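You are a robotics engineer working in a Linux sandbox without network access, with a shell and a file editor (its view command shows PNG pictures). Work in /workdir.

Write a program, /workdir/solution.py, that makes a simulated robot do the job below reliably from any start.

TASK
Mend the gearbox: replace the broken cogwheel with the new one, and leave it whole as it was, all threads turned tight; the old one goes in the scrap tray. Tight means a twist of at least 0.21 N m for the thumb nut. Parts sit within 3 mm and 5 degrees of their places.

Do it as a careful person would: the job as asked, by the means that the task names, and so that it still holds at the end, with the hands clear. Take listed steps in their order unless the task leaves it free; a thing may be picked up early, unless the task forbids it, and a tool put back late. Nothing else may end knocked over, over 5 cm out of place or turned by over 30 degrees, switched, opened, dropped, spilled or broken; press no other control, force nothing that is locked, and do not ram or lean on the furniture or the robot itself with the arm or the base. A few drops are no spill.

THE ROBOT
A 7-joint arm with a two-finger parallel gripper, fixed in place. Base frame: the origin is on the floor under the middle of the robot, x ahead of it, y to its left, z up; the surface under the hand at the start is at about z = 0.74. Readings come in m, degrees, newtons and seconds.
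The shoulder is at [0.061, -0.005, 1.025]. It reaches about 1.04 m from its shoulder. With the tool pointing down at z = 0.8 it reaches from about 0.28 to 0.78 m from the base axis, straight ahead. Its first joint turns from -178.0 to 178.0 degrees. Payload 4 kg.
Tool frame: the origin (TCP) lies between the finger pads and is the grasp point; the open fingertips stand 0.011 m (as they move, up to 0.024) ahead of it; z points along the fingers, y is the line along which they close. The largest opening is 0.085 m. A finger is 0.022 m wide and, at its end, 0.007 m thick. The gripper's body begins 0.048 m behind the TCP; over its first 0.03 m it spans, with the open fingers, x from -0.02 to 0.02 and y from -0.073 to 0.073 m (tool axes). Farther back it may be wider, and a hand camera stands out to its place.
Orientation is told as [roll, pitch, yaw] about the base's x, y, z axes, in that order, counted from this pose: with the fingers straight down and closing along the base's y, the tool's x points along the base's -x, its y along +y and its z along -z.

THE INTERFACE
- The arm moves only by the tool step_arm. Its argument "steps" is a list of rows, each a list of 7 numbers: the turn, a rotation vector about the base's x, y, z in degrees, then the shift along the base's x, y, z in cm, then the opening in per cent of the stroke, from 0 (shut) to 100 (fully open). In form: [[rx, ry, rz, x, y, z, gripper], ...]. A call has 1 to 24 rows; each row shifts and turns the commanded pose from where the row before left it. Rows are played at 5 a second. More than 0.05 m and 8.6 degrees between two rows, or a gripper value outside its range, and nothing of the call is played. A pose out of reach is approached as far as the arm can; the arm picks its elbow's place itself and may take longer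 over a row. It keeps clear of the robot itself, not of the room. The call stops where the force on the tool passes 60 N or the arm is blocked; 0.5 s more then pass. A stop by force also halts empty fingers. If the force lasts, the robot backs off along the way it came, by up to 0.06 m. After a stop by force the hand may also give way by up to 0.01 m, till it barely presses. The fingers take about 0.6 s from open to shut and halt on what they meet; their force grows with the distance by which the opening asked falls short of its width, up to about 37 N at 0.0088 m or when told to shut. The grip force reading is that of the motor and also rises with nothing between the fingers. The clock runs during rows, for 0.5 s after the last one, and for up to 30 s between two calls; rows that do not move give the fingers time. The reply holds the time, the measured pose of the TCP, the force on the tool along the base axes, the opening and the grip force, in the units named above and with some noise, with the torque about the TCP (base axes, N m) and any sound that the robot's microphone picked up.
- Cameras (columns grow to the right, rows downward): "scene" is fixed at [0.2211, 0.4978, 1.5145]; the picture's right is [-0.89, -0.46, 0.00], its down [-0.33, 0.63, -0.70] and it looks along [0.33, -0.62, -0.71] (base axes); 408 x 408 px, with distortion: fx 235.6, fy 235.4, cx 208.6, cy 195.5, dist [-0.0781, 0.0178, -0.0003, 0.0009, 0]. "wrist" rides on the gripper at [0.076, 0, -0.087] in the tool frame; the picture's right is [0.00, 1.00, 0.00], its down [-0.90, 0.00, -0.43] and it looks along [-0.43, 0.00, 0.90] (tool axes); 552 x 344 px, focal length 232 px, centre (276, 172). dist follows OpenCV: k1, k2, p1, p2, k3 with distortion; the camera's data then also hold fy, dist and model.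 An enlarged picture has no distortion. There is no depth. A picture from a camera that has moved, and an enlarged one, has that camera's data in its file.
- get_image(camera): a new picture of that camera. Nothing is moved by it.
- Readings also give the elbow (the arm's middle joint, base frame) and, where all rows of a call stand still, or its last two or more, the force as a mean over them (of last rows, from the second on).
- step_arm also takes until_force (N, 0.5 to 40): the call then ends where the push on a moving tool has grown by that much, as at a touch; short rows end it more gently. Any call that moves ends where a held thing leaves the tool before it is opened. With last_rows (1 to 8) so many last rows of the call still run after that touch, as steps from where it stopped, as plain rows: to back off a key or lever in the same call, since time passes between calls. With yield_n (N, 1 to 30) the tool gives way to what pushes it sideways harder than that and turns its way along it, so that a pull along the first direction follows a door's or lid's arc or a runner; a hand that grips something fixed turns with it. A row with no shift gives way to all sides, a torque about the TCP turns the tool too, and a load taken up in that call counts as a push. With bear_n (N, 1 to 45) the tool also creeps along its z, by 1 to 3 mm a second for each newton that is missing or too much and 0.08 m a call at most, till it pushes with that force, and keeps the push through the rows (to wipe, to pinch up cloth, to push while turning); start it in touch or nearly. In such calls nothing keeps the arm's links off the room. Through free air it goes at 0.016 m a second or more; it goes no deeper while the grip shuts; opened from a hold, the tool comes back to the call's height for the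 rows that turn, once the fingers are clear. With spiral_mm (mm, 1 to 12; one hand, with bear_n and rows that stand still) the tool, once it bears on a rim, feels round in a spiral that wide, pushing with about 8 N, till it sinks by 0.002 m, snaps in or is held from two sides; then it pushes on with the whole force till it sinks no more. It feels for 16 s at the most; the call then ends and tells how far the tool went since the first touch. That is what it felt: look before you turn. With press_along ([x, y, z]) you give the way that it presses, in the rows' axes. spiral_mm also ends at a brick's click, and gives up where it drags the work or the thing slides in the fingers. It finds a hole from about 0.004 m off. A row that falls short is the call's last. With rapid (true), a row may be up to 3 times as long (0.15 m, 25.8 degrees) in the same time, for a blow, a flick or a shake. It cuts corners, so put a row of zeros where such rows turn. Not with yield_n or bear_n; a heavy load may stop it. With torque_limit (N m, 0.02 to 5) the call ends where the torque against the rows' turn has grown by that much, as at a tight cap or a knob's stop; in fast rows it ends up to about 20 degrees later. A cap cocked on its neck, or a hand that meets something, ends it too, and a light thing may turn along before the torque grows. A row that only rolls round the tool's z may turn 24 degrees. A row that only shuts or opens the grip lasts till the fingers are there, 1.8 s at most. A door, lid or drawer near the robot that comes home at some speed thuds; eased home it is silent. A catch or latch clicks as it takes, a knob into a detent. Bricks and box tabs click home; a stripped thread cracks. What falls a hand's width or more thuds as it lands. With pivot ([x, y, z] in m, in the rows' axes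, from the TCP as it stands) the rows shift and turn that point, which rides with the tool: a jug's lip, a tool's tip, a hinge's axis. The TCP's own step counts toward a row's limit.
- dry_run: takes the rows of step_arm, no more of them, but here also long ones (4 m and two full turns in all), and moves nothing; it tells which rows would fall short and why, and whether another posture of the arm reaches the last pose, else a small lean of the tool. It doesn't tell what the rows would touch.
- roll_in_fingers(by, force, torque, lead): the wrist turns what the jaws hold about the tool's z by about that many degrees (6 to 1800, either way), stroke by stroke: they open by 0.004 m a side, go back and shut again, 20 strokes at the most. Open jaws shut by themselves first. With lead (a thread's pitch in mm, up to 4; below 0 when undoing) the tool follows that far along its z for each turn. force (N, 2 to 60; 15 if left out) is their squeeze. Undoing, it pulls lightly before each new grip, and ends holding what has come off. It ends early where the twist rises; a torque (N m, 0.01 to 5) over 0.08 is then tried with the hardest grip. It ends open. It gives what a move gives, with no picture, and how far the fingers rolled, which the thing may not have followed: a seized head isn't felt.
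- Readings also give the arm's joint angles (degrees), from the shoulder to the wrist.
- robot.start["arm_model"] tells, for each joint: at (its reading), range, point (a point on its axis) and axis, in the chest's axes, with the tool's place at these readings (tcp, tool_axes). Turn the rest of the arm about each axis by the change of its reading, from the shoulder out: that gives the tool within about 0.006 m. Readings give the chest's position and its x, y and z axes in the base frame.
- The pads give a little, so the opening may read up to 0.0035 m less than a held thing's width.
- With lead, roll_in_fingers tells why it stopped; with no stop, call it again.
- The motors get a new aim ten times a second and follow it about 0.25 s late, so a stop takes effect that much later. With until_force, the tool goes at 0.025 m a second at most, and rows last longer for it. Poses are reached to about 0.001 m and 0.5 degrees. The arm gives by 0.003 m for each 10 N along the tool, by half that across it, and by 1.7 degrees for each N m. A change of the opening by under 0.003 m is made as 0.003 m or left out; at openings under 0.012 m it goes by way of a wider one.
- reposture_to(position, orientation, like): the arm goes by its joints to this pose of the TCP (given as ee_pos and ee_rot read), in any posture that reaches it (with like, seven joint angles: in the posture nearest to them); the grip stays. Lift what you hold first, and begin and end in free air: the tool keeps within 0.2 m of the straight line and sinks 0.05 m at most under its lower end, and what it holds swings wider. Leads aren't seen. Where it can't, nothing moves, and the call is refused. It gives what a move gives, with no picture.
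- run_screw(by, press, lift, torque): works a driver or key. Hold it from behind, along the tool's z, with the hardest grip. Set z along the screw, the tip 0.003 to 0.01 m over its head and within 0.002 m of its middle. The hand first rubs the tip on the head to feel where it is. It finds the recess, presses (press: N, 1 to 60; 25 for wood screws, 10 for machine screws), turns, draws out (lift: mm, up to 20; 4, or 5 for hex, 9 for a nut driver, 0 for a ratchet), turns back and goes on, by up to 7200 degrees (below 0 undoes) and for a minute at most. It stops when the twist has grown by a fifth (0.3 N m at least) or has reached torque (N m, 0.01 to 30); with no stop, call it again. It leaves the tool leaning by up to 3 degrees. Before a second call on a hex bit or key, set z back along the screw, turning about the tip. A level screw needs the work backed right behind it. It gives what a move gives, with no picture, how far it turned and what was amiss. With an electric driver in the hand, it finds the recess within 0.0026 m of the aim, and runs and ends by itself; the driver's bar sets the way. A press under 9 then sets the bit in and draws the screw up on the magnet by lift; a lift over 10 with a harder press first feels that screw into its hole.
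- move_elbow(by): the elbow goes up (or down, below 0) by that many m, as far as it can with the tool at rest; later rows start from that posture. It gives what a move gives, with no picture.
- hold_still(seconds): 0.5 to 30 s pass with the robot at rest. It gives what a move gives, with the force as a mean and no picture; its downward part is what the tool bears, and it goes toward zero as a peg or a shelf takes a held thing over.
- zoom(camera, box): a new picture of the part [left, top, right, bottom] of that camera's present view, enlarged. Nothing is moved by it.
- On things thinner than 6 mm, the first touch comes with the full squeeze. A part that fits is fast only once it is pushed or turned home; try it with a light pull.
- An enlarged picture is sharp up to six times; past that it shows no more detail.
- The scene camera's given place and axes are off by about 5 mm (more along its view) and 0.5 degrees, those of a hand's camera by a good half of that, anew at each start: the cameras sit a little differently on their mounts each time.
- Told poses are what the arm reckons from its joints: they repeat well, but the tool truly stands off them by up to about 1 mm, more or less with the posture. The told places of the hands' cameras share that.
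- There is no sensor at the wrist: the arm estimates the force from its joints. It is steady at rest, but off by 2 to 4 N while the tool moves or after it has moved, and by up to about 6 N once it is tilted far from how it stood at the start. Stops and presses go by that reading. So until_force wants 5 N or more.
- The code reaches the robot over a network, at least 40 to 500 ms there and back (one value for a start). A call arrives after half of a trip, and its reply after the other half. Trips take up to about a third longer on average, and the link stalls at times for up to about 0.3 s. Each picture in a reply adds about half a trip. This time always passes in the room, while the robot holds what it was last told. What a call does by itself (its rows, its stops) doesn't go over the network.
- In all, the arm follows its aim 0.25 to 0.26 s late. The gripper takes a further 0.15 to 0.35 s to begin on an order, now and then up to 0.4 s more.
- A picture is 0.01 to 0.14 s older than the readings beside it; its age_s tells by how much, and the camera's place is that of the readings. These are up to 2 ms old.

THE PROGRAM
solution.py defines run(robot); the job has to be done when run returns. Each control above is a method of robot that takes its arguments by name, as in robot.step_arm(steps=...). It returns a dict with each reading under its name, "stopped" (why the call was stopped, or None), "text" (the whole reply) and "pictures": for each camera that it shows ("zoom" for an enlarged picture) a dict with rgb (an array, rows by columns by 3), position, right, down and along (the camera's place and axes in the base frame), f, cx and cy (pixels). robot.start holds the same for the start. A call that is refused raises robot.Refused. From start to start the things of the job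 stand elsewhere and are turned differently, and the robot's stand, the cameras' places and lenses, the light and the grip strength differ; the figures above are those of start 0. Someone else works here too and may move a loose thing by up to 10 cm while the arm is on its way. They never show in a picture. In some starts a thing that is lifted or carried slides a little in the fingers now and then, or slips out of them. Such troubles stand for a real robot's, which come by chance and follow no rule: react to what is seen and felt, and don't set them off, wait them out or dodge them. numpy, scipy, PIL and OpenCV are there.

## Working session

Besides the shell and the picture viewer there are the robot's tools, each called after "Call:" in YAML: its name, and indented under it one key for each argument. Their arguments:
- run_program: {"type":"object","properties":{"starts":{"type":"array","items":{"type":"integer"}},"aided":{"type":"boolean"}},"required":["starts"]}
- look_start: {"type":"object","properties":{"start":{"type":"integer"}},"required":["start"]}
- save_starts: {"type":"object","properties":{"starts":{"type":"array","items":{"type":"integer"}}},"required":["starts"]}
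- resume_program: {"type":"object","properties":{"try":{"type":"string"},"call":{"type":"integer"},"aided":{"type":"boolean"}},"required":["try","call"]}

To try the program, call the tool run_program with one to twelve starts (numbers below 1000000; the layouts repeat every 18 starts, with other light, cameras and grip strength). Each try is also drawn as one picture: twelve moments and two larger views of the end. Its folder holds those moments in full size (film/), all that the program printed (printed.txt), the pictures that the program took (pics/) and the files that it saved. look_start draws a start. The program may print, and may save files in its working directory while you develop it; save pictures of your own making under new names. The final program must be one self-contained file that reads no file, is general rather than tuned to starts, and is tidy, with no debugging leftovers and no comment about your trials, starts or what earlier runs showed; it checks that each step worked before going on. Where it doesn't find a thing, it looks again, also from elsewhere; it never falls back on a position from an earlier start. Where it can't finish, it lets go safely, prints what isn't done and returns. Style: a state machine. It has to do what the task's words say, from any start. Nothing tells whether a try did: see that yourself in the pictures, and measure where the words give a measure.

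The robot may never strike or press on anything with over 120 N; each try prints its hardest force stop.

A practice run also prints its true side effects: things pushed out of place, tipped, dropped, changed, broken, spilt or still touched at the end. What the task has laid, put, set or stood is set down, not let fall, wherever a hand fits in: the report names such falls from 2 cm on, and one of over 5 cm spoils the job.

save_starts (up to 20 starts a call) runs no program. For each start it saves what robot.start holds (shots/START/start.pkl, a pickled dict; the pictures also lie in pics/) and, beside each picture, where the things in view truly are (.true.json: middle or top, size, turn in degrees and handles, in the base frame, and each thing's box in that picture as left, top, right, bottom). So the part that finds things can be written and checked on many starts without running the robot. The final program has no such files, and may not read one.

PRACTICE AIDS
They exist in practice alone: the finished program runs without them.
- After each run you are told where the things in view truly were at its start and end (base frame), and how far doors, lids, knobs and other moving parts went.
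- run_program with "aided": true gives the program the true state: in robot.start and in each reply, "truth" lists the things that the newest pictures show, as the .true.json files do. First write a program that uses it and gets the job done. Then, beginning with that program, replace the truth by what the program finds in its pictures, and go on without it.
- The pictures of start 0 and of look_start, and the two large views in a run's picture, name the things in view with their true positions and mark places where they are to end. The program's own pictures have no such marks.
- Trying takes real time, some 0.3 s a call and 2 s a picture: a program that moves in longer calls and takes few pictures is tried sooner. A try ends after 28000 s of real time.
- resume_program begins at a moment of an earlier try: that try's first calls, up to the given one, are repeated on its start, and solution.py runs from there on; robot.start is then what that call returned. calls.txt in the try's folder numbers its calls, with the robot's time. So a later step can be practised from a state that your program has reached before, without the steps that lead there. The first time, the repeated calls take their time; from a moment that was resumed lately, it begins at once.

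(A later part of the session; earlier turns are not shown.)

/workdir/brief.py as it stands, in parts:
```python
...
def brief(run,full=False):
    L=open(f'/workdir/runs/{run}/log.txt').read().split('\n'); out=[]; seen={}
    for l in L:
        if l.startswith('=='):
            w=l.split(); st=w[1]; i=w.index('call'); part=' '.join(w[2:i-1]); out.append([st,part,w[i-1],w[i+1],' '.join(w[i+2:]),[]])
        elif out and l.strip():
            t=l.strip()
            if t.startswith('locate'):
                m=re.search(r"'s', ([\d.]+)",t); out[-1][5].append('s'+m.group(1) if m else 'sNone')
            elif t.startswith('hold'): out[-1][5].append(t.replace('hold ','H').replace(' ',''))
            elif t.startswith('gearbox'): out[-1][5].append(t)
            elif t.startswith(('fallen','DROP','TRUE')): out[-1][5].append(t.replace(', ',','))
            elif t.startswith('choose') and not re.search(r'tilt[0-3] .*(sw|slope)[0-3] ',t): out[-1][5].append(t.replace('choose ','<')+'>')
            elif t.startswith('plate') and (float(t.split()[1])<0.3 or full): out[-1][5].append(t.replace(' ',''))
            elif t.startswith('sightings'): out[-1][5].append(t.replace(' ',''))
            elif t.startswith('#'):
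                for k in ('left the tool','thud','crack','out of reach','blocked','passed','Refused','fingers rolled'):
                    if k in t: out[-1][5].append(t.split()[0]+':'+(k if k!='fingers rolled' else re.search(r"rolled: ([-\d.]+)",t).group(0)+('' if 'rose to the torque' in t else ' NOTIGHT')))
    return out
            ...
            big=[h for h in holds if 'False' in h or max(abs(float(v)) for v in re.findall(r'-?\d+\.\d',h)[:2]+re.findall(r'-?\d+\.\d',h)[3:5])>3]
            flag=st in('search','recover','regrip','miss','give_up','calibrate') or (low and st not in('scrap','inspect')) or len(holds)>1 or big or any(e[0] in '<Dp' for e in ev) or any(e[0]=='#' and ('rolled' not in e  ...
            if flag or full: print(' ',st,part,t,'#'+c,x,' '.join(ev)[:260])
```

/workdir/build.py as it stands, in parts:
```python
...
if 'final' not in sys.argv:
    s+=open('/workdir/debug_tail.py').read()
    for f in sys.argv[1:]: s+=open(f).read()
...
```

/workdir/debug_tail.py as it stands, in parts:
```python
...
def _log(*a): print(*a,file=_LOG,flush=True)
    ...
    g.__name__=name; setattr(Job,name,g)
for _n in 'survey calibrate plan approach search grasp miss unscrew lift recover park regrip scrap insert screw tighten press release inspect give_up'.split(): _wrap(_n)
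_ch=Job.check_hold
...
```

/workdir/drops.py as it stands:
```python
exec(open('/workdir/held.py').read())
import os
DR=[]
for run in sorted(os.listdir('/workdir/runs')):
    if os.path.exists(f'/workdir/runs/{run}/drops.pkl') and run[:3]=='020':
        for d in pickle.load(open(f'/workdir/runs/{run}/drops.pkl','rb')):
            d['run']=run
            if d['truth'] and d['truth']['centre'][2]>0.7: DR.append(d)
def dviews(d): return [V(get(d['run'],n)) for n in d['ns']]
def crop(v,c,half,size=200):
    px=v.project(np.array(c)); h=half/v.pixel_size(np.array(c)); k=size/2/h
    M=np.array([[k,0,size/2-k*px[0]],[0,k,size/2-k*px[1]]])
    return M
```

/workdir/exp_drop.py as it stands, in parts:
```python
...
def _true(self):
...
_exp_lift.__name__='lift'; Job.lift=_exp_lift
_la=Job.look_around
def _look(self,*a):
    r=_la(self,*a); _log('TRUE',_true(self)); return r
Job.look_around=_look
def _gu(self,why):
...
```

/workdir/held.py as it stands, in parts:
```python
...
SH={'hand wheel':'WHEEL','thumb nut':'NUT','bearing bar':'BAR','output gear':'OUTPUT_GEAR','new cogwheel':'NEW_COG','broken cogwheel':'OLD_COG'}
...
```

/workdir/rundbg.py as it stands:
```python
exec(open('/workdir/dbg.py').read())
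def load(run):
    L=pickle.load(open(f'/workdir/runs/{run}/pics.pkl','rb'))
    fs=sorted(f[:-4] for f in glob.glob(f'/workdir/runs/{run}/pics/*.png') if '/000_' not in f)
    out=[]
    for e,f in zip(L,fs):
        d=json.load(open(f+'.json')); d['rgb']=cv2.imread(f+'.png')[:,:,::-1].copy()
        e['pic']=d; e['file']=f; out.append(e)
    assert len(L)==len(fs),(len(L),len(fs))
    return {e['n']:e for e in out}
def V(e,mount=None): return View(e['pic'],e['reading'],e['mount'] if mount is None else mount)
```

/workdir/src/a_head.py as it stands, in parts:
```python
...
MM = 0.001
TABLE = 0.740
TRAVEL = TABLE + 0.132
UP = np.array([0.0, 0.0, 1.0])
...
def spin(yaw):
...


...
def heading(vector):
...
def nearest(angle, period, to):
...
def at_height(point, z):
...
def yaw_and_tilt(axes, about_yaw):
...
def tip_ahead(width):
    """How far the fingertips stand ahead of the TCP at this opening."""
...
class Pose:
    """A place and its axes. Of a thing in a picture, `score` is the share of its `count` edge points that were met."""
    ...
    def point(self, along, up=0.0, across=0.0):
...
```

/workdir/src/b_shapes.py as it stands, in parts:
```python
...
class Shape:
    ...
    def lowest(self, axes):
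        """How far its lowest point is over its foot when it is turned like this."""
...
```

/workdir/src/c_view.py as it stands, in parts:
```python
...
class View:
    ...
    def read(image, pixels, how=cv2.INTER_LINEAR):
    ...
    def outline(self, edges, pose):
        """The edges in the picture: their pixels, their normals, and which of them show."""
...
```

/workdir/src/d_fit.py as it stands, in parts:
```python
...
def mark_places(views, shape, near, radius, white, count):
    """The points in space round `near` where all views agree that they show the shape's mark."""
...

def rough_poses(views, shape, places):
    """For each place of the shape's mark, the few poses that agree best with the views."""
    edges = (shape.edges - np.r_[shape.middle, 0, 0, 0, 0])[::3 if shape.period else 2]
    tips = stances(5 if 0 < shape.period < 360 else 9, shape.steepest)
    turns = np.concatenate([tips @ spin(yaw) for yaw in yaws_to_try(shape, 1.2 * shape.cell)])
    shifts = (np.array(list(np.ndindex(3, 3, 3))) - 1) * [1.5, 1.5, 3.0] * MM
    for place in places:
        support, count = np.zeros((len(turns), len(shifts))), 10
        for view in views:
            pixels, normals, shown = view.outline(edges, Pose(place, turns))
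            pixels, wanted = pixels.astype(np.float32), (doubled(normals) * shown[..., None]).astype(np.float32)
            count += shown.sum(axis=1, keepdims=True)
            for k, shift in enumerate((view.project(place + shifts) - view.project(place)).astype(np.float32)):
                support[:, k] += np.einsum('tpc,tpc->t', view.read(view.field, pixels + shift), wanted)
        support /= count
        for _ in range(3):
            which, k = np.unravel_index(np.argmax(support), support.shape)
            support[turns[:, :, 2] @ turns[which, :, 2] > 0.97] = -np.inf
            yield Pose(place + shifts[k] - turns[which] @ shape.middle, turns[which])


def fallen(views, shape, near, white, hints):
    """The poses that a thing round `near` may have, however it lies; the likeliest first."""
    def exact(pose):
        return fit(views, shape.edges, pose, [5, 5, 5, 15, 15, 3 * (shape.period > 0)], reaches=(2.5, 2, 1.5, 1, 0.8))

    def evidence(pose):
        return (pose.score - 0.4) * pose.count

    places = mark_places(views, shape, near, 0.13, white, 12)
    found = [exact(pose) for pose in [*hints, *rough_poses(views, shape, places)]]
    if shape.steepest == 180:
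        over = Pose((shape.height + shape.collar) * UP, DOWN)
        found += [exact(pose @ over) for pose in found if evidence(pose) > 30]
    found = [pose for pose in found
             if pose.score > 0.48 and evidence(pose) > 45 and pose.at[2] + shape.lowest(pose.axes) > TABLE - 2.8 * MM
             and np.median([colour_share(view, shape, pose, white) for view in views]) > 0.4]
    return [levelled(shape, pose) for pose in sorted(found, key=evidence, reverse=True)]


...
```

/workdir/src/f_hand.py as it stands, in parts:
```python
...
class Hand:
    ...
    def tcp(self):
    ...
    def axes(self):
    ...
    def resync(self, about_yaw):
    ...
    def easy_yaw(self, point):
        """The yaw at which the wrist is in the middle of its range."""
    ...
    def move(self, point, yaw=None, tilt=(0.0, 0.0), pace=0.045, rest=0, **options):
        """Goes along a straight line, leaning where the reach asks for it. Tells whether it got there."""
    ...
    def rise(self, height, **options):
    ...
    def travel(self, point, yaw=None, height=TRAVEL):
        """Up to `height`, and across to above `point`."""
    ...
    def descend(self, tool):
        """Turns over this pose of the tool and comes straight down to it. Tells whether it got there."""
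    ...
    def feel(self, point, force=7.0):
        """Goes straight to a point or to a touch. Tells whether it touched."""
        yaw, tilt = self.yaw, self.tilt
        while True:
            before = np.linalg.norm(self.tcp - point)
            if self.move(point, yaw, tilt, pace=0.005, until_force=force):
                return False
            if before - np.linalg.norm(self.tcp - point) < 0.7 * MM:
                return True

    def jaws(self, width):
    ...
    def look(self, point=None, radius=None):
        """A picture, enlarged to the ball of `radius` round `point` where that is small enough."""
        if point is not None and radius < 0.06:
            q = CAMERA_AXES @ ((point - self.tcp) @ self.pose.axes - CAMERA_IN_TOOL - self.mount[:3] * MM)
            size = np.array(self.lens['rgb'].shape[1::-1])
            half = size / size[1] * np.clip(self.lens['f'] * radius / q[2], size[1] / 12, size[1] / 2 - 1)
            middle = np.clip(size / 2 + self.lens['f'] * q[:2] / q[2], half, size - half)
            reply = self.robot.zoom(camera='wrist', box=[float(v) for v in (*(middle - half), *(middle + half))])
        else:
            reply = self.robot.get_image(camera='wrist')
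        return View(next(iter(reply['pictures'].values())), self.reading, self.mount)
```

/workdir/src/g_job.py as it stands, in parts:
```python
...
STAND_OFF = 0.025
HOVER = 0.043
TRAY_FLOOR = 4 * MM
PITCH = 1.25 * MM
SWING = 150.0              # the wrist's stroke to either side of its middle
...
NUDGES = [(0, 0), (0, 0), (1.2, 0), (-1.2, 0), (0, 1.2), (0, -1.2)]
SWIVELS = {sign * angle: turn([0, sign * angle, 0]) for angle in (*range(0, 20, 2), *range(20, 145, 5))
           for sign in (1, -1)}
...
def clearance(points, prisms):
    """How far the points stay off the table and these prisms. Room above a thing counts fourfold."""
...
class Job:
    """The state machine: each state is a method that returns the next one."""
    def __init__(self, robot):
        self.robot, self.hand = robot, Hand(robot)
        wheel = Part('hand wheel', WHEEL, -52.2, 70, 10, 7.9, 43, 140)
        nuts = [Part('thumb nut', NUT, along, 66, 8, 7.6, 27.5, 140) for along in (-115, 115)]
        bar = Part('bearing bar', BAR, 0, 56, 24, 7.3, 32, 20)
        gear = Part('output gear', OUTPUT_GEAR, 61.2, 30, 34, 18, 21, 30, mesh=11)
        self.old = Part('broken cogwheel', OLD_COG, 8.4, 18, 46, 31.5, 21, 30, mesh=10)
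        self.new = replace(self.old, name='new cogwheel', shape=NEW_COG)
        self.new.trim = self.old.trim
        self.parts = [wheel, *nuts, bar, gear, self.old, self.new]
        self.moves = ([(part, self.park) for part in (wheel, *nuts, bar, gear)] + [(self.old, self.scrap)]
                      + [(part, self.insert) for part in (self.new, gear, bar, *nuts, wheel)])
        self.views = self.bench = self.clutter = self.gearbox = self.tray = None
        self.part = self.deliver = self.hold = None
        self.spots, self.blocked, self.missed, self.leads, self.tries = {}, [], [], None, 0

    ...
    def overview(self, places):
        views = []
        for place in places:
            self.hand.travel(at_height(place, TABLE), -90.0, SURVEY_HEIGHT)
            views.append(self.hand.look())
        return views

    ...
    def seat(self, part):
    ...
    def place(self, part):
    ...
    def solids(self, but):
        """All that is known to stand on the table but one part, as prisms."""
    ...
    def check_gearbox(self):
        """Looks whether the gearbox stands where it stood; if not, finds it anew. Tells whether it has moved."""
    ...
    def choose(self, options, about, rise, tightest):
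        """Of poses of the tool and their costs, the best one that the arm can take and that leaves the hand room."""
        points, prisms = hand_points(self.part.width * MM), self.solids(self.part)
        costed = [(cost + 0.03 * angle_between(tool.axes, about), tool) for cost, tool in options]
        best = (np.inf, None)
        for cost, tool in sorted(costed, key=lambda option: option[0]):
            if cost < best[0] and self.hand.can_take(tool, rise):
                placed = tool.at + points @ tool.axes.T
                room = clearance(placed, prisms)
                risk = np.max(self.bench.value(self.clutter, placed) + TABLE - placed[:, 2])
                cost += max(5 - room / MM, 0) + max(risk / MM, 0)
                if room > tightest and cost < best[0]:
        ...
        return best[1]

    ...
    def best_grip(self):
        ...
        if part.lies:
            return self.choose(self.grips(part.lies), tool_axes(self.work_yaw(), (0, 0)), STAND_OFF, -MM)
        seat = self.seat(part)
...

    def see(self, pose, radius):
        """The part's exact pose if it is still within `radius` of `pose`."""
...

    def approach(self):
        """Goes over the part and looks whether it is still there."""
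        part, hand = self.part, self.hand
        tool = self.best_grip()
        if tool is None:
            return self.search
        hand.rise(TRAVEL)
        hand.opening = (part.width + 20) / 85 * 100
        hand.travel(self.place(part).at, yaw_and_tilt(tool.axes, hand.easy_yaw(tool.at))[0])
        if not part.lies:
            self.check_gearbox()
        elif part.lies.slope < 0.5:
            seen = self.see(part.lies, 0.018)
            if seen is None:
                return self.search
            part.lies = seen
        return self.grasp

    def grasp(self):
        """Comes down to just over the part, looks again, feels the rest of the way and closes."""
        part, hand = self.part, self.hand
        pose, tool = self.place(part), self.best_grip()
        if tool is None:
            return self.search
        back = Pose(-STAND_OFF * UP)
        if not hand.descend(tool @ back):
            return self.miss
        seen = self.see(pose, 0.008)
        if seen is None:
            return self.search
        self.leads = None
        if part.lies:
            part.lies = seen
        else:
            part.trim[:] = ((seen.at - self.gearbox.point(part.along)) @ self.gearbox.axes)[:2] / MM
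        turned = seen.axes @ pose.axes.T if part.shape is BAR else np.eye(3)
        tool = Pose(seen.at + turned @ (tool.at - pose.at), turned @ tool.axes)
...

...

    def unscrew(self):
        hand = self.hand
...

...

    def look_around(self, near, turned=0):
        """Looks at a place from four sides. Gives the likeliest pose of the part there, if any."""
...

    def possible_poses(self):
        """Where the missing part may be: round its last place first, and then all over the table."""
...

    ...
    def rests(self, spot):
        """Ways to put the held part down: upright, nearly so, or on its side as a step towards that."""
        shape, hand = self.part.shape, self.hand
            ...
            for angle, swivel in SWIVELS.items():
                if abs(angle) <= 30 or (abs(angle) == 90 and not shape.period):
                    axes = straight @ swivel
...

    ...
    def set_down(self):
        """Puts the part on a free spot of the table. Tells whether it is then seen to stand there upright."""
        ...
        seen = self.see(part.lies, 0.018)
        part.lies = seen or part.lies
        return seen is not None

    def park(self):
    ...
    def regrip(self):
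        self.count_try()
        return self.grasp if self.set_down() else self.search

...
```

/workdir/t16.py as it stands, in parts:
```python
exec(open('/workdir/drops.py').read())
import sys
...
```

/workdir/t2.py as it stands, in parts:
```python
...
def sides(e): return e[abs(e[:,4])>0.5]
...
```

```bash
cd /workdir; sed -i "s/out\[-1\]\[5\].append(t.replace(', ',','))/out[-1][5].append(re.sub(r'\\\\),\\\\(\\\\[.*',')',t.replace(', ',',')).replace('.0,',',').replace('.0]',']'))/; s/\[:260\]/[:330]/; s/'miss','give_up','calibrate'/'miss','give_up'/" brief.py; python3 brief.py runs/022_*
```

```text
##### runs/022_start18 1078.9 s 427 calls
  lift hand wheel 44.3 #25  DROP near 38.1
  recover hand wheel 50.9 #30  
  search hand wheel 52.2 #31  fallen [([0.53,0.036,0.814],0,0.76,84) TRUE ([0.531,0.035,0.814],0,[-16,-9,74])
  lift thumb nut 237.2 #117  DROP near 36.3
  recover thumb nut 246.1 #122  
  search thumb nut 247.5 #123  fallen [([0.608,0.163,0.748],180,0.57,79) TRUE ([0.609,0.162,0.747],180,[-162,21,7])
  approach thumb nut 263.4 #133  <yaw-103 tilt45 cam+0.7 sw135 room0>
  grasp thumb nut 283.1 #134  <yaw-103 tilt45 cam+0.7 sw135 room0> s0.96
  park thumb nut 296.4 #143  <yaw+89 tilt45 cam-0.7 slope90 room7>
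  search thumb nut 316.0 #153  fallen [([0.6,0.376,0.753],88,0.61,84) TRUE ([0.599,0.378,0.753],90,[-361,-62,13])
  approach thumb nut 334.1 #165  <yaw-90 tilt53 cam+0.8 sw35 room-0>
  grasp thumb nut 354.8 #167  <yaw-90 tilt53 cam+0.8 sw35 room-0> s0.7
  park thumb nut 368.6 #176  <yaw-89 tilt17 cam-0.3 slope18 room4> s0.79
  lift thumb nut 502.1 #241  DROP move 2.0
  recover thumb nut 509.6 #245  
  search thumb nut 511.0 #246  fallen [] TRUE ([0.679,-0.136,0.747],0,[95,188,7]) fallen [] TRUE ([0.679,-0.136,0.747],0,[95,188,7]) fallen [([0.624,-0.154,0.752],61,0.57,68)] TRUE ([0.679,-0.136,0.747],0,[95,188,7])
  approach thumb nut 587.5 #274  <None>
  search thumb nut 587.5 #274  fallen [] TRUE ([0.679,-0.136,0.747],0,[95,188,7]) sightings[([0.595,0.378,0.74],0.29),([0.678,-0.134,0.74],0.24),([0.846,-0.15,0.74],0.13)] fallen [([0.596,0.378,0.748],180,0.67,130) TRUE ([0.679,-0.136,0.747],0,[95,188,7]) fallen [([0.678,-0.135,0.747],0,0.7,95) TRUE ([0.679,-0.136,0.747],0,[95,188,7])
  approach thumb nut 716.6 #322  <None>
  search thumb nut 716.6 #322  fallen [([0.679,-0.135,0.747],0,0.71,78) TRUE ([0.679,-0.136,0.747],0,[95,188,7])
  approach thumb nut 753.3 #330  <None>
  search thumb nut 753.3 #330  fallen [([0.679,-0.135,0.747],0,0.75,108) TRUE ([0.679,-0.136,0.747],0,[95,188,7])
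  approach thumb nut 796.6 #342  <None>
  search thumb nut 796.6 #342  fallen [] TRUE ([0.679,-0.136,0.747],0,[95,188,7]) fallen [] TRUE ([0.679,-0.136,0.747],0,[95,188,7]) fallen [] TRUE ([0.679,-0.136,0.747],0,[95,188,7]) fallen [] TRUE ([0.679,-0.136,0.747],0,[95,188,7]) fallen [([0.678,-0.135,0.747],0,0.72,75) TRUE ([0.679,-0.136,0.747],0,[95,188,7])
  approach thumb nut 970.7 #392  <None>
  search thumb nut 970.7 #392  
  give_up thumb nut 970.7 #392 the thumb nut was not found where it can be taken 
  lift bearing bar 1012.5 #403  DROP near 10.4
  recover bearing bar 1019.6 #408  
  search bearing bar 1021.0 #409  fallen [([0.612,-0.009,0.746],1,0.71,259) TRUE ([0.613,-0.01,0.745],0,[-1,83,5])
  approach bearing bar 1036.6 #419  <None>
  search bearing bar 1036.6 #419  fallen [([0.612,-0.009,0.745],0,0.72,265) TRUE ([0.613,-0.01,0.745],0,[-1,83,5])
  approach bearing bar 1078.9 #427  <None>
  search bearing bar 1078.9 #427  
  give_up bearing bar 1078.9 #427 the bearing bar was not found where it can be taken 
##### runs/022_start19 706.6 s 287 calls
  lift hand wheel 42.2 #24  DROP pin 3.9
  recover hand wheel 49.8 #29  
  search hand wheel 51.2 #30  fallen [([0.694,0.079,0.748],179,0.8,156) TRUE ([0.694,0.079,0.748],180,[-49,81,8])
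  approach hand wheel 67.3 #40  <None>
  search hand wheel 67.3 #40  fallen [([0.694,0.079,0.748],180,0.76,143) TRUE ([0.694,0.079,0.748],180,[-49,81,8])
  approach hand wheel 101.2 #49  <None>
  search hand wheel 101.2 #49  
  give_up hand wheel 101.2 #49 the hand wheel was not found where it can be taken 
  lift thumb nut 250.9 #103  DROP near 17.3
  recover thumb nut 266.1 #110  
  search thumb nut 267.5 #111  fallen [([0.681,0.144,0.747],0,0.89,153) TRUE ([0.681,0.144,0.747],0,[-115,86,7])
  lift thumb nut 471.4 #199  DROP near 26.4
  recover thumb nut 484.6 #205  
  search thumb nut 486.1 #206  fallen [([0.623,-0.106,0.766],180,0.69,138) TRUE ([0.623,-0.106,0.766],180,[112,-36,26])
  approach thumb nut 507.5 #220  <yaw-123 tilt55 cam-0.8 sw125 room2>
  grasp thumb nut 535.2 #223  <yaw-123 tilt55 cam-0.8 sw125 room2> s0.75
  miss thumb nut 545.2 #229  
  search thumb nut 547.9 #231  fallen [([0.633,-0.096,0.766],179,0.58,85) TRUE ([0.633,-0.096,0.766],180,[105,-23,26])
  approach thumb nut 565.6 #242  <None>
  search thumb nut 565.6 #242  fallen [([0.633,-0.096,0.762],0,0.56,50) TRUE ([0.633,-0.096,0.766],180,[105,-23,26])
  approach thumb nut 598.7 #252  <None>
  search thumb nut 598.7 #252  
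  give_up thumb nut 598.7 #252 the thumb nut was not found where it can be taken 
  lift bearing bar 635.6 #261  DROP near 20.4
  recover bearing bar 643.2 #266  
  search bearing bar 644.8 #267  fallen [([0.698,0.05,0.745],0,0.8,337) TRUE ([0.698,0.05,0.745],180,[-19,77,5])
  approach bearing bar 663.4 #279  <None>
  search bearing bar 663.4 #279  fallen [([0.698,0.05,0.745],0,0.8,336) TRUE ([0.698,0.05,0.745],180,[-19,77,5])
  approach bearing bar 706.6 #287  <None>
  search bearing bar 706.6 #287  
  give_up bearing bar 706.6 #287 the bearing bar was not found where it can be taken 
##### runs/022_start24 772.4 s 380 calls
  lift hand wheel 37.6 #25  DROP pin 3.7
  recover hand wheel 44.0 #30  
  search hand wheel 45.2 #31  fallen [([0.644,0.043,0.747],179,0.79,154) TRUE ([0.644,0.042,0.748],180,[-31,97,8])
  approach hand wheel 60.3 #42  <yaw-92 tilt55 cam+0.8 sw125 room3>
  grasp hand wheel 87.3 #45  <yaw-92 tilt55 cam+0.8 sw125 room3> s0.66
  park hand wheel 101.2 #55  <yaw+67 tilt35 cam-0.6 slope90 room37>
  search hand wheel 118.0 #64  fallen [([0.524,0.219,0.762],86,0.63,74) TRUE ([0.524,0.22,0.761],87,[-230,16,21])
  approach hand wheel 134.5 #76  <yaw+69 tilt41 cam+0.6 sw45 room5>
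  grasp hand wheel 160.4 #79  <yaw+69 tilt41 cam+0.6 sw45 room5> s0.77
  miss hand wheel 167.1 #85  
  search hand wheel 168.9 #87  fallen [([0.525,0.219,0.761],87,0.69,90) TRUE ([0.524,0.22,0.761],87,[-230,16,21])
  approach hand wheel 184.8 #98  <yaw+71 tilt24 cam+0.4 sw65 room29>
  grasp hand wheel 209.8 #101  <yaw+71 tilt24 cam+0.4 sw65 room29> s0.8
  park hand wheel 220.4 #109  <yaw+84 tilt47 cam-0.7 slope18 room4> s0.91
  lift thumb nut 358.0 #177  DROP move 1.5
  recover thumb nut 369.7 #182  
  search thumb nut 371.1 #183  fallen [([0.638,0.191,0.748],179,0.78,176) TRUE ([0.638,0.19,0.747],180,[-177,121,7])
  approach thumb nut 385.8 #194  <yaw-93 tilt55 cam+0.8 sw125 room4>
  grasp thumb nut 411.1 #197  <yaw-93 tilt55 cam+0.8 sw125 room4> s0.97
  park thumb nut 423.0 #205  <yaw-65 tilt35 cam-0.6 slope90 room2>
  search thumb nut 435.9 #213  fallen [([0.618,0.244,0.753],90,0.75,140) TRUE ([0.618,0.244,0.753],90,[-234,113,13])
  approach thumb nut 452.6 #225  <yaw-67 tilt31 cam+0.5 sw60 room0>
  grasp thumb nut 476.3 #228  <yaw-67 tilt31 cam+0.5 sw60 room0> s1.0
  park thumb nut 486.4 #236  <yaw-95 tilt46 cam-0.7 slope14 room-10> s0.97
  lift thumb nut 616.3 #301  DROP near 33.9
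  recover thumb nut 628.3 #307  
  search thumb nut 629.5 #308  fallen [([0.478,-0.117,0.747],0,0.95,172) TRUE ([0.478,-0.116,0.747],0,[89,-98,7])
  lift bearing bar 705.8 #353  DROP near 39.4
  recover bearing bar 712.8 #358  
  search bearing bar 714.0 #359  fallen [([0.496,-0.027,0.754],38,0.7,256) TRUE ([0.495,-0.027,0.754],40,[6,-63,14])
  approach bearing bar 731.3 #372  <None>
  search bearing bar 731.3 #372  fallen [([0.497,-0.027,0.754],48,0.58,144) TRUE ([0.495,-0.027,0.754],40,[6,-63,14])
  approach bearing bar 772.4 #380  <None>
  search bearing bar 772.4 #380  
  give_up bearing bar 772.4 #380 the bearing bar was not found where it can be taken 
##### runs/022_start25 660.9 s 296 calls
  lift hand wheel 45.1 #26  DROP move 2.0
  recover hand wheel 52.2 #31  
  search hand wheel 53.7 #32  fallen [([0.582,0.198,0.759],140,0.76,141) TRUE ([0.582,0.198,0.759],140,[-73,-61,19])
  approach hand wheel 70.8 #42  <yaw-60 tilt25 cam-0.4 sw115 room1>
  grasp hand wheel 94.0 #44  <yaw-60 tilt25 cam-0.4 sw115 room1> s0.46
  search hand wheel 98.3 #48  fallen [([0.582,0.198,0.759],140,0.78,148) TRUE ([0.582,0.198,0.759],140,[-73,-61,19])
  approach hand wheel 118.7 #61  <yaw-60 tilt25 cam-0.4 sw115 room0>
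  grasp hand wheel 145.4 #64  <yaw-60 tilt25 cam-0.4 sw115 room0> s0.35
  search hand wheel 148.6 #67  
  give_up hand wheel 148.6 #67 the hand wheel was not found where it can be taken 
  lift thumb nut 277.8 #121  DROP pin 2.3
  recover thumb nut 288.8 #127  
  search thumb nut 290.1 #128  fallen [([0.656,0.19,0.821],0,0.86,144) TRUE ([0.656,0.191,0.821],0,[-115,-0,81])
  lift thumb nut 488.3 #216  DROP pin 2.3
  recover thumb nut 497.9 #221  
  search thumb nut 499.4 #222  fallen [([0.517,-0.043,0.747],0,0.81,129) TRUE ([0.517,-0.043,0.747],0,[153,43,7])
  lift bearing bar 583.9 #265  DROP near 24.3
  recover bearing bar 593.9 #272  
  search bearing bar 595.5 #273  fallen [([0.655,0.063,0.745],0,0.79,315) TRUE ([0.656,0.064,0.745],0,[-18,81,5])
  approach bearing bar 613.5 #284  <None>
  search bearing bar 613.5 #284  fallen [([0.655,0.064,0.745],0,0.78,326) TRUE ([0.656,0.064,0.745],0,[-18,81,5])
  approach bearing bar 660.9 #296  <None>
  search bearing bar 660.9 #296  
  give_up bearing bar 660.9 #296 the bearing bar was not found where it can be taken 
```

```bash
cd /workdir; grep -E "^ +#(22[3-9]|230) " runs/022_start19/log.txt | cut -c1-230; echo; grep -E "^ +#(8[0-6]) " runs/022_start24/log.txt | cut -c1-230; cat t10.py | head -20; python3 t10.py 022_start19:226 022_start24:82 022_start25:47 022_start25:67 022_start24:370 022_start25:283
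```

```text
    #223 2 535.2 [0.6224, -0.1061, 0.8721] e [-0.2, -0.5, 0.1] [-0.2, -0.1, 44.9] F [-0.0, 1.0, -2.0] w 0.0472 0.1 j [2.0, 74.0, -123.0] 
    #224 7 538.4 [0.5971, -0.1311, 0.8721] e [-0.4, -0.4, 0.1] [-0.2, -54.9, 44.8] F [4.0, -0.0, -0.0] w 0.0472 0.0 j [-44.0, 100.0, -62.0] 
    #225 3 539.8 [0.5977, -0.1311, 0.7966] e [0.2, -0.4, 0.1] [0.0, -55.0, 44.9] F [3.0, 2.0, 2.0] w 0.0472 0.0 j [-44.0, 100.0, -56.0] 
    #226 zoom [([0.623, -0.106, 0.766], -4.0, 180)]
    #227 2 541.6 [0.5935, -0.1351, 0.7969] e [0.1, -0.9, 0.4] [0.0, -54.9, 45.0] F [2.0, 1.0, 2.0] w 0.0472 0.0 j [-44.0, 100.0, -56.0] 
    #228 5 543.4 [0.6085, -0.1199, 0.782] e [0.6, -0.1, -0.2] [0.0, -54.9, 45.0] F [2.0, -2.0, 2.0] w 0.0472 0.2 j [-44.0, 99.0, -55.0] 
    #229 1 545.2 [0.6082, -0.1199, 0.782] e [0.3, -0.1, -0.2] [0.0, -54.9, 44.9] F [0.0, -2.0, 2.0] w 0.0 37.6 j [-44.0, 99.0, -55.0] 
    #230 1 546.9 [0.6083, -0.12, 0.7821] e [0.4, -0.2, -0.1] [0.0, -54.9, 44.9] F [0.0, -2.0, 2.0] w 0.0476 0.1 j [-44.0, 99.0, -55.0] 

    #80 5 162.2 [0.5288, 0.1925, 0.8716] e [-0.3, 0.3, -0.4] [-6.0, 40.5, -89.8] F [2.0, -1.0, -1.0] w 0.0634 0.2 j [-12.0, 94.0, 117.0] 
    #81 3 163.5 [0.5293, 0.1928, 0.7928] e [0.2, 0.6, -0.2] [-6.1, 40.3, -89.8] F [1.0, -0.0, 1.0] w 0.0634 0.1 j [-12.0, 95.0, 124.0] 
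    #82 zoom [([0.524, 0.22, 0.761], -167.0, 87)]
    #83 2 164.7 [0.5291, 0.1924, 0.7938] e [-0.3, 0.1, -0.3] [-6.1, 40.6, -89.8] F [0.0, -2.0, -0.0] w 0.0634 0.0 j [-12.0, 95.0, 124.0] 
    #84 6 166.0 [0.5293, 0.193, 0.7928] e [2.7, -15.4, 17.6] [-5.8, 40.3, -89.9] F [1.0, 0.0, 1.0] w 0.0634 0.0 j [-13.0, 95.0, 124.0] ['stopped in row 3: the force on the tool changed by as much as was asked; the commanded pos']
    #85 5 167.1 [0.5295, 0.1931, 0.7928] e [2.9, -15.3, 17.6] [-6.2, 40.4, -89.8] F [-0.0, 0.0, 2.0] w 0.0634 0.1 j [-13.0, 94.0, 124.0] ['stopped in row 3: the force on the tool changed by as much as was asked; the commanded pos'
    #86 1 168.0 [0.5289, 0.1934, 0.7928] e [-0.6, 0.3, 0.0] [-6.2, 40.3, -89.8] F [2.0, -0.0, 0.0] w 0.0634 0.0 j [-13.0, 95.0, 124.0] 
exec(open('/workdir/rundbg.py').read())
import sys
def show(items,out,cols=3):
    ims=[]
    for run,n in items:
        E=load(run); k=min(q for q in E if q>=n); e=E[k]
        im=e['pic']['rgb'][:,:,::-1].copy()
        if im.shape[:2]!=(344,552):
            s=min(344/im.shape[0],552/im.shape[1]); im=cv2.resize(im,None,fx=s,fy=s,interpolation=cv2.INTER_AREA); c=np.zeros((344,552,3),np.uint8); c[:im.shape[0],:im.shape[1]]=im[:344,:552]; im=c
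        cv2.putText(im,f"{run} #{k} {e['state']}",(4,14),0,0.5,(0,0,255),1); ims.append(im)
        nm=(e['part'] or '').replace('new ','')
        print(run,k,e['state'],e['part'],e['reading']['ee_pos'],e['reading']['width'],[(t['centre'],t['yaw'],t['tilt']) for t in T(e,nm)] if e['truth'] else '')
    while len(ims)%cols: ims.append(np.zeros((344,552,3),np.uint8))
    cv2.imwrite(out,np.vstack([np.hstack(ims[i:i+cols]) for i in range(0,len(ims),cols)]))
if __name__=='__main__':
    show([(a.split(':')[0],int(a.split(':')[1])) for a in sys.argv[1:]],'v/a.png')
022_start19 226 grasp thumb nut [0.5977, -0.1311, 0.7966] 0.0472 [([0.623, -0.106, 0.766], -4.0, 180)]
022_start24 82 grasp hand wheel [0.5293, 0.1928, 0.7928] 0.0634 [([0.524, 0.22, 0.761], -167.0, 87)]
022_start25 48 grasp hand wheel [0.5952, 0.1868, 0.7972] 0.0633 [([0.582, 0.198, 0.759], -136.0, 140)]
022_start25 67 grasp hand wheel [0.5954, 0.1858, 0.7973] 0.0633 [([0.582, 0.198, 0.759], -136.0, 140)]
022_start24 372 search bearing bar [0.4933, 0.0058, 0.8998] 0.0851 [([0.495, -0.027, 0.754], -78.0, 40)]
022_start25 284 search bearing bar [0.5841, 0.0733, 0.8998] 0.0851 [([0.656, 0.064, 0.745], -123.0, 0)]
```

View /workdir/v/a.png

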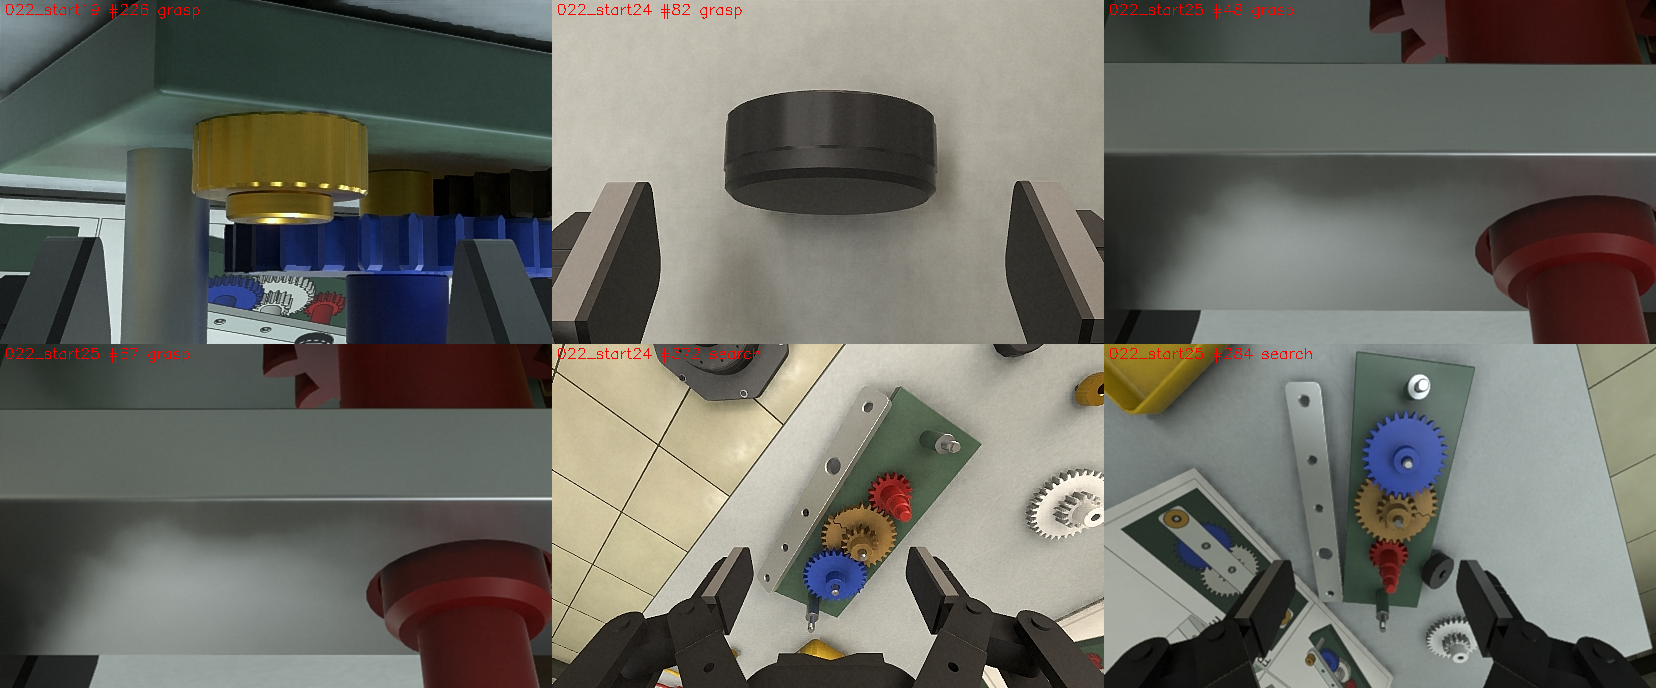

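```bash
cd /workdir; for r in 18:185 24:245 24:118; do awk -v n=${r#*:} '/ zoom /{split($1,a,"#"); if(a[2]>=n-3 && a[2]<=n+4) print}' runs/022_start${r%:*}/log.txt | cut -c1-170; done; grep -A22 "== insert output gear" runs/021_start14/log.txt | cut -c1-150 | tail -19; cat > t20.py <<'E'
exec(open('/workdir/drops.py').read())
import sys
run,n0=sys.argv[1],int(sys.argv[2]); E=load(run); ns=[n for n in E if n>=n0][:4]; vs=[V(E[n]) for n in ns]; e=E[ns[-1]]
shape=globals()[SH[e['part']]]; t=min(T(e,e['part'].replace('new ','')),key=lambda t:np.linalg.norm(np.array(t['centre'][:2])-e['reading']['ee_pos'][:2])); c=np.array(t['centre']); print(t['centre'],t['tilt'],t['yaw'])
mid=at_height(np.mean([v.tool.at for v in vs],0),TABLE)
F=fallen(vs,shape,mid,e['white'],[])
for p in F[:6]: print(np.round((p.point(0,shape.height*500)-c)*1000,1),round(p.slope),round(heading(p.axes[:,2])),round(p.score,2),round((p.score-.4)*p.count))
rows=[]
for p in F[:1]:
    r=[]
    for v in vs:
        M=crop(v,c,shape.radius*1.8,250); im=cv2.warpAffine((v.rgb[:,:,::-1]*255).astype(np.uint8),M,(250,250),flags=cv2.INTER_CUBIC)
        px,_,sh=v.outline(shape.edges,p)
        for q in px[sh]: cv2.circle(im,tuple(np.rint(M@[*q,1]).astype(int)),1,(0,255,0),-1)
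        r.append(im)
    rows.append(np.hstack(r))
cv2.imwrite('v/a.png',np.vstack(rows))
E
python3 t20.py 022_start18 153
```

```text
    #189 zoom [([0.597, 0.377, 0.747], -177.0, 180), ([0.495, -0.092, 0.813], -110.0, 0)]
    #248 zoom [([0.617, 0.236, 0.747], -49.0, 0), ([0.578, -0.121, 0.813], -78.0, 0)]
    #292 zoom [([0.729, 0.039, 0.849], -82.0, 0)]
      hold True [-0.0, 0.0, 36.4] [0.3, -0.0] s0.81
    #293 2 566.8 [0.7283, 0.0386, 0.8444] e [-1.2, 0.2, -1.0] [-0.3, 0.2, -81.9] F [1.0, 1.0, 0.0] w 0.0208 39.3 j [-37.0, 43.0, 81.0] 
    #294 2 568.2 [0.7301, 0.0383, 0.8461] e [0.6, -0.1, 0.7] [0.1, -0.1, -81.9] F [1.0, 0.0, 0.0] w 0.0208 40.0 j [-39.0, 43.0, 80.0] 
    #295 10 569.9 [0.73, 0.0383, 0.839] e [0.5, -0.1, 38.6] [0.1, -0.2, -81.9] F [-0.0, 0.0, 1.0] w 0.0208 39.5 j [-39.0, 43.0, 80.0] ['stopped in row
    #296 8 571.4 [0.7299, 0.0384, 0.8385] e [0.4, -0.0, 38.1] [0.0, -0.2, -81.9] F [-0.0, 0.0, 0.0] w 0.0208 40.1 j [-39.0, 43.0, 80.0] ['stopped in r
    #297 2 572.6 [0.7299, 0.0381, 0.8462] e [0.0, -0.3, 0.8] [0.1, -0.2, -81.9] F [1.0, 0.0, -1.0] w 0.0208 40.1 j [-39.0, 43.0, 81.0] 
    #298 zoom [([0.73, 0.038, 0.822], -82.0, 1)]
      hold True [-0.3, 0.1, 36.5] [0.4, -0.1] s0.81
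    #299 2 575.3 [0.73, 0.038, 0.846] e [0.6, -0.7, 0.5] [0.1, -0.2, -81.5] F [1.0, -0.0, -2.0] w 0.0208 40.1 j [-39.0, 43.0, 81.0] 
    #300 2 576.6 [0.7298, 0.0395, 0.8456] e [0.4, 0.8, 0.1] [0.1, 0.6, -81.9] F [-0.0, -0.0, 0.0] w 0.0208 40.3 j [-39.0, 43.0, 81.0] 
    #301 2 577.9 [0.7292, 0.0387, 0.8454] e [-0.2, 0.0, -0.1] [0.1, -0.2, -81.9] F [-1.0, -0.0, 0.0] w 0.0208 40.4 j [-39.0, 43.0, 80.0] 
    #302 10 580.7 [0.7298, 0.0381, 0.8159] e [0.4, -0.6, 15.4] [0.3, 0.1, -81.9] F [1.0, -0.0, 1.0] w 0.0208 39.6 j [-38.0, 46.0, 80.0] ['stopped in r
    #303 4 582.2 [0.7299, 0.0382, 0.8159] e [0.5, -0.5, 15.4] [-0.1, -0.3, -81.9] F [0.0, -0.0, 1.0] w 0.0208 40.1 j [-38.0, 45.0, 80.0] ['stopped in 
    #304 1 583.3 [0.7297, 0.0383, 0.8163] e [0.3, -0.4, -2.1] [0.2, -0.5, -81.9] F [4.0, -1.0, -3.0] w 0.0208 40.4 j [-37.0, 46.0, 80.0] 
    #305 1 584.4 [0.7297, 0.0382, 0.8171] e [0.4, -0.5, -1.3] [0.0, -0.4, -78.2] F [4.0, -1.0, -2.0] w 0.0208 39.6 j [-38.0, 45.0, 83.0] 
    #306 4 586.0 [0.7296, 0.0382, 0.806] e [0.3, -0.5, 5.5] [0.1, -0.4, -78.2] F [0.0, -2.0, 8.0] w 0.0208 39.7 j [-38.0, 46.0, 83.0] 
== release output gear 586.0 call 306
    #307 1 588.0 [0.7296, 0.0382, 0.806] e [0.3, -0.5, 5.5] [0.1, -0.5, -78.2] F [-1.0, -0.0, 1.0] w 0.0372 0.1 j [-38.0, 46.0, 83.0] 
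[0.599, 0.378, 0.753] 90 -142.0
[-1.5  1.1  0.3] 92 -53 0.58 71
[-0.  -1.2  0.2] 80 125 0.57 68
```

View /workdir/v/a.png

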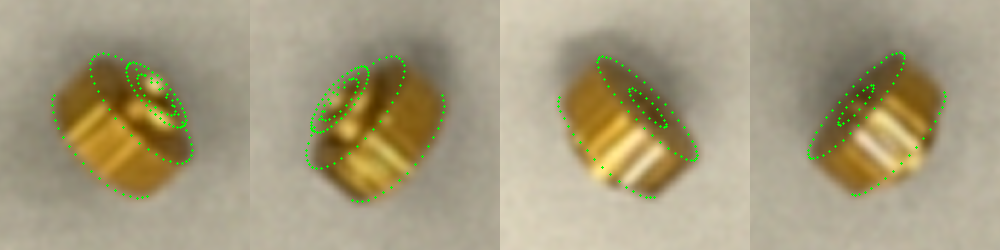

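```bash
cd /workdir; python3 - <<'E'
s=open('src/d_fit.py').read()
s=s.replace('''def rough_poses(views, shape, places):
    """For each place of the shape's mark, the few poses that agree best with the views."""''','''def rough_poses(views, shape, near, white):
    """For each place of the shape's mark round `near`, the few poses that agree best with the views."""''')
s=s.replace("    for place in places:\n","    for place in mark_places(views, shape, near, 0.13, white, 12):\n")
s=s.replace('''def fallen(views, shape, near, white, hints):
    """The poses that a thing round `near` may have, however it lies; the likeliest first."""''','''def fallen(views, shape, guesses, white):
    """The guesses at how a thing lies, either way up, that the views bear out; the likeliest first."""''')
s=s.replace('''    places = mark_places(views, shape, near, 0.13, white, 12)
    found = [exact(pose) for pose in [*hints, *rough_poses(views, shape, places)]]
''','''    found = [exact(pose) for pose in guesses]
''').replace("if evidence(pose) > 30]","if evidence(pose) > 10]")
open('src/d_fit.py','w').write(s)

s=open('src/f_hand.py').read()
s=s.replace("pace=0.005, until_force=force):","pace=0.005, until_force=force + np.linalg.norm(tilt) / 10):")
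s=s.replace('''        """Goes straight to a point or to a touch. Tells whether it touched."""''','''        """Goes straight to a point or to a touch, which a tilted arm feels less well. Tells whether it touched."""''')
open('src/f_hand.py','w').write(s)

s=open('src/g_job.py').read()
s=s.replace("*range(20, 145, 5))","*range(20, 181, 5))").replace("43, 140)","43, 180)").replace("27.5, 140)","27.5, 180)")
s=s.replace("cost += max(5 - room / MM, 0) + max(risk / MM, 0)","cost += max(5 - room / MM, 0) + 10 * max(2 - room / MM, 0) * (tightest > -0.01) + max(risk / MM, 0)")
s=s.replace("STAND_OFF, -MM)","STAND_OFF, 0.0)")
old=s[s.index("    def approach(self):"):s.index("        turned = seen.axes @ pose.axes.T")]
new='''    def approach(self):
        """Goes over the part and looks whether it is still there."""
        part, hand = self.part, self.hand
        tool = self.best_grip()
        hand.rise(TRAVEL)
        hand.opening = (part.width + 20) / 85 * 100
        hand.travel(self.place(part).at, tool and yaw_and_tilt(tool.axes, hand.easy_yaw(tool.at))[0])
        if not part.lies:
            self.check_gearbox()
        elif not self.leads:
            seen = self.see(part.lies, 0.018)
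            if seen is None:
                return self.search
            part.lies = seen
        return self.grasp

    def grasp(self):
        """Comes down to just over the part, looks again, feels the rest of the way and closes."""
        part, hand = self.part, self.hand
        pose, tool = self.place(part), self.best_grip()
        if tool is None:
            return self.drag
        back = Pose(-STAND_OFF * UP)
        if not hand.descend(tool @ back):
            return self.miss
        seen = pose if self.leads and part.lies else self.see(pose, 0.008)
        if seen is None:
            return self.search
        self.leads = None
        if part.lies:
            part.lies = seen
        else:
            part.trim[:] = ((seen.at - self.gearbox.point(part.along)) @ self.gearbox.axes)[:2] / MM
'''
s=s.replace(old,new)
s=s.replace('''    def unscrew(self):''','''    def drag(self):
        """The fingers have no room round the part: shut, they bear on it and draw it out into the open."""
        part, hand = self.part, self.hand
        pose, prisms = part.lies, self.solids(part)
        middle = pose.point(0, part.shape.height / 2 / MM)
        outline = (pose.at + part.shape.edges[:, :3] @ pose.axes.T) * [1, 1, 0] + (TABLE + 0.012) * UP
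        pull = max((DRAG * spin(way)[:, 0] for way in range(0, 360, 20)), key=lambda way: clearance(outline + way, prisms))
        top = 2 * middle[2] - pose.at[2] - part.shape.lowest(pose.axes) + tip_ahead(0)
        hand.jaws(0)
        hand.travel(middle, nearest(heading(pull), 180, hand.easy_yaw(middle)))
        if hand.feel(at_height(middle, top - 0.02)) and hand.tcp[2] < top + 0.005:
            hand.move(hand.aim + pull, tilt=hand.tilt, pace=0.004, bear_n=8)
            hand.resync(hand.yaw)
        hand.rise(TRAVEL)
        self.leads = None
        return self.search

    def unscrew(self):''')
s=s.replace("HOVER = 0.043\n","HOVER = 0.043\nDRAG = 0.028\n")
old=s[s.index("    def look_around(self"):s.index("    def possible_poses(self")]
new='''    def views_round(self, point, radius=None, turned=0):
        """Pictures of a place from four sides."""
        hand = self.hand
        out = at_height(point - hand.shoulder, 0)
        middle = hand.shoulder + out * np.clip(1, *np.array([0.36, 0.74]) / np.linalg.norm(out))
        easy = hand.easy_yaw(middle)
        hand.rise(TRAVEL)
        hand.opening = 100.0
        views = []
        for yaw in easy + turned + np.array([135, 45, -45, -135]) * (1 if hand.yaw > easy else -1):
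            hand.travel(middle - 0.04 * spin(yaw)[:, 0], yaw, TABLE + 0.16)
            views.append(hand.look(point, radius))
        return views

    def examine(self, pose):
        """The part's exact pose near this one, and which way up it is, from enlarged pictures; or None."""
        shape = self.part.shape
        views = self.views_round(pose.point(0, shape.height / 2 / MM), shape.radius + 0.012)
        return next(iter(fallen(views, shape, [pose], self.bench.white)), None)

    def look_around(self, near, turned=0):
        """The poses in which the part is found round a place."""
        part, white = self.part, self.bench.white
        middle = at_height(near.at, TABLE)
        views = self.views_round(middle, turned=turned)
        known = [self.place(other) for other in self.parts if other.shape is part.shape and other is not part]
        guesses = [near, self.seat(part), *rough_poses(views, part.shape, middle, white)]
        for pose in fallen(views, part.shape, guesses, white):
            if len(known) < 3 and all(np.linalg.norm((pose.at - other.at)[:2]) > 0.02 for other in known):
                known.append(pose)
                yield from filter(None, [self.examine(pose)])

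'''
s=s.replace(old,new)
s=s.replace("if abs(angle) <= 30 or (abs(angle) == 90 and not shape.period):","if abs(angle) <= 30 or (angle % 90 == 0 and not shape.period):")
s=s.replace('''upright, nearly so, or on its side as a step towards that."""''','''upright, nearly so, or as a step towards that on its side or back."""''')
s=s.replace('''        part.lies = seen or part.lies
        return seen is not None
''','''        if seen and self.skew > 25:
            seen = self.examine(seen)
        part.lies = seen or part.lies
        return seen is not None and seen.slope < 0.5
''')
s=s.replace("return self.grasp if self.set_down() else self.search","return self.approach if self.set_down() else self.search")
open('src/g_job.py','w').write(s)

s=open('src/f_hand.py').read()
s=s.replace("if point is not None and radius < 0.06:","if radius is not None and radius < 0.06:")
open('src/f_hand.py','w').write(s)

s=open('debug_tail.py').read()
s=s.replace("miss unscrew lift","miss drag unscrew lift")
open('debug_tail.py','w').write(s)
s=open('exp_drop.py').read()
s=s.replace('''_la=Job.look_around
def _look(self,*a):
    r=_la(self,*a); _log('TRUE',_true(self)); return r
Job.look_around=_look''','''_la=Job.views_round
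def _look(self,point,radius=None,turned=0):
    r=_la(self,point,radius,turned)
    if not radius: _log('TRUE',_true(self))
    return r
Job.views_round=_look''')
open('exp_drop.py','w').write(s)
E
cat > brief2.py <<'E'
import sys,re
from brief import brief
for run in sys.argv[1:]:
    o=brief(run.replace('runs/','')); print('#####',run,o[-1][2],'s',o[-1][3],'calls'); line=''; on=False
    for st,part,t,c,x,ev in o:
        ev=[e for e in ev if not e.startswith('sightings') and not re.fullmatch(r's(0\.[7-9]\d?|1\.0)',e) and not('rolled' in e and 'NOT' not in e)]
        ev=[re.sub(r'fallen \[\(\[[-\d.,]+\],','f(',re.sub(r'TRUE \(\[[-\d.,]+\],','T(',e)).replace('fallen []','f-') for e in ev]
        ev=[e for e in ev if not e.startswith('HTrue') or max(abs(float(v)) for v in re.findall(r'-?\d+\.\d',e)[:2]+re.findall(r'-?\d+\.\d',e)[3:5])>3]
        if st=='approach': ev=[e for e in ev if e[0]!='<']
        if st in('calibrate','recover'): 
            if st=='recover' and 'DROP' not in line[-30:]: line+=f' | SLIP#{c}'
            continue
        if any('DROP' in e for e in ev) or (ev or st in('search','miss','drag','regrip','give_up')) and part!=on:
            if line: print(line)
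            line=' '+part+':'; on=part
        if ev or st in('search','miss','drag','regrip','give_up'): line+=f" | {st}#{c} {x} "+' '.join(ev)
    print(line)
E
python3 build.py exp_drop.py
```

```text
1621 lines
```

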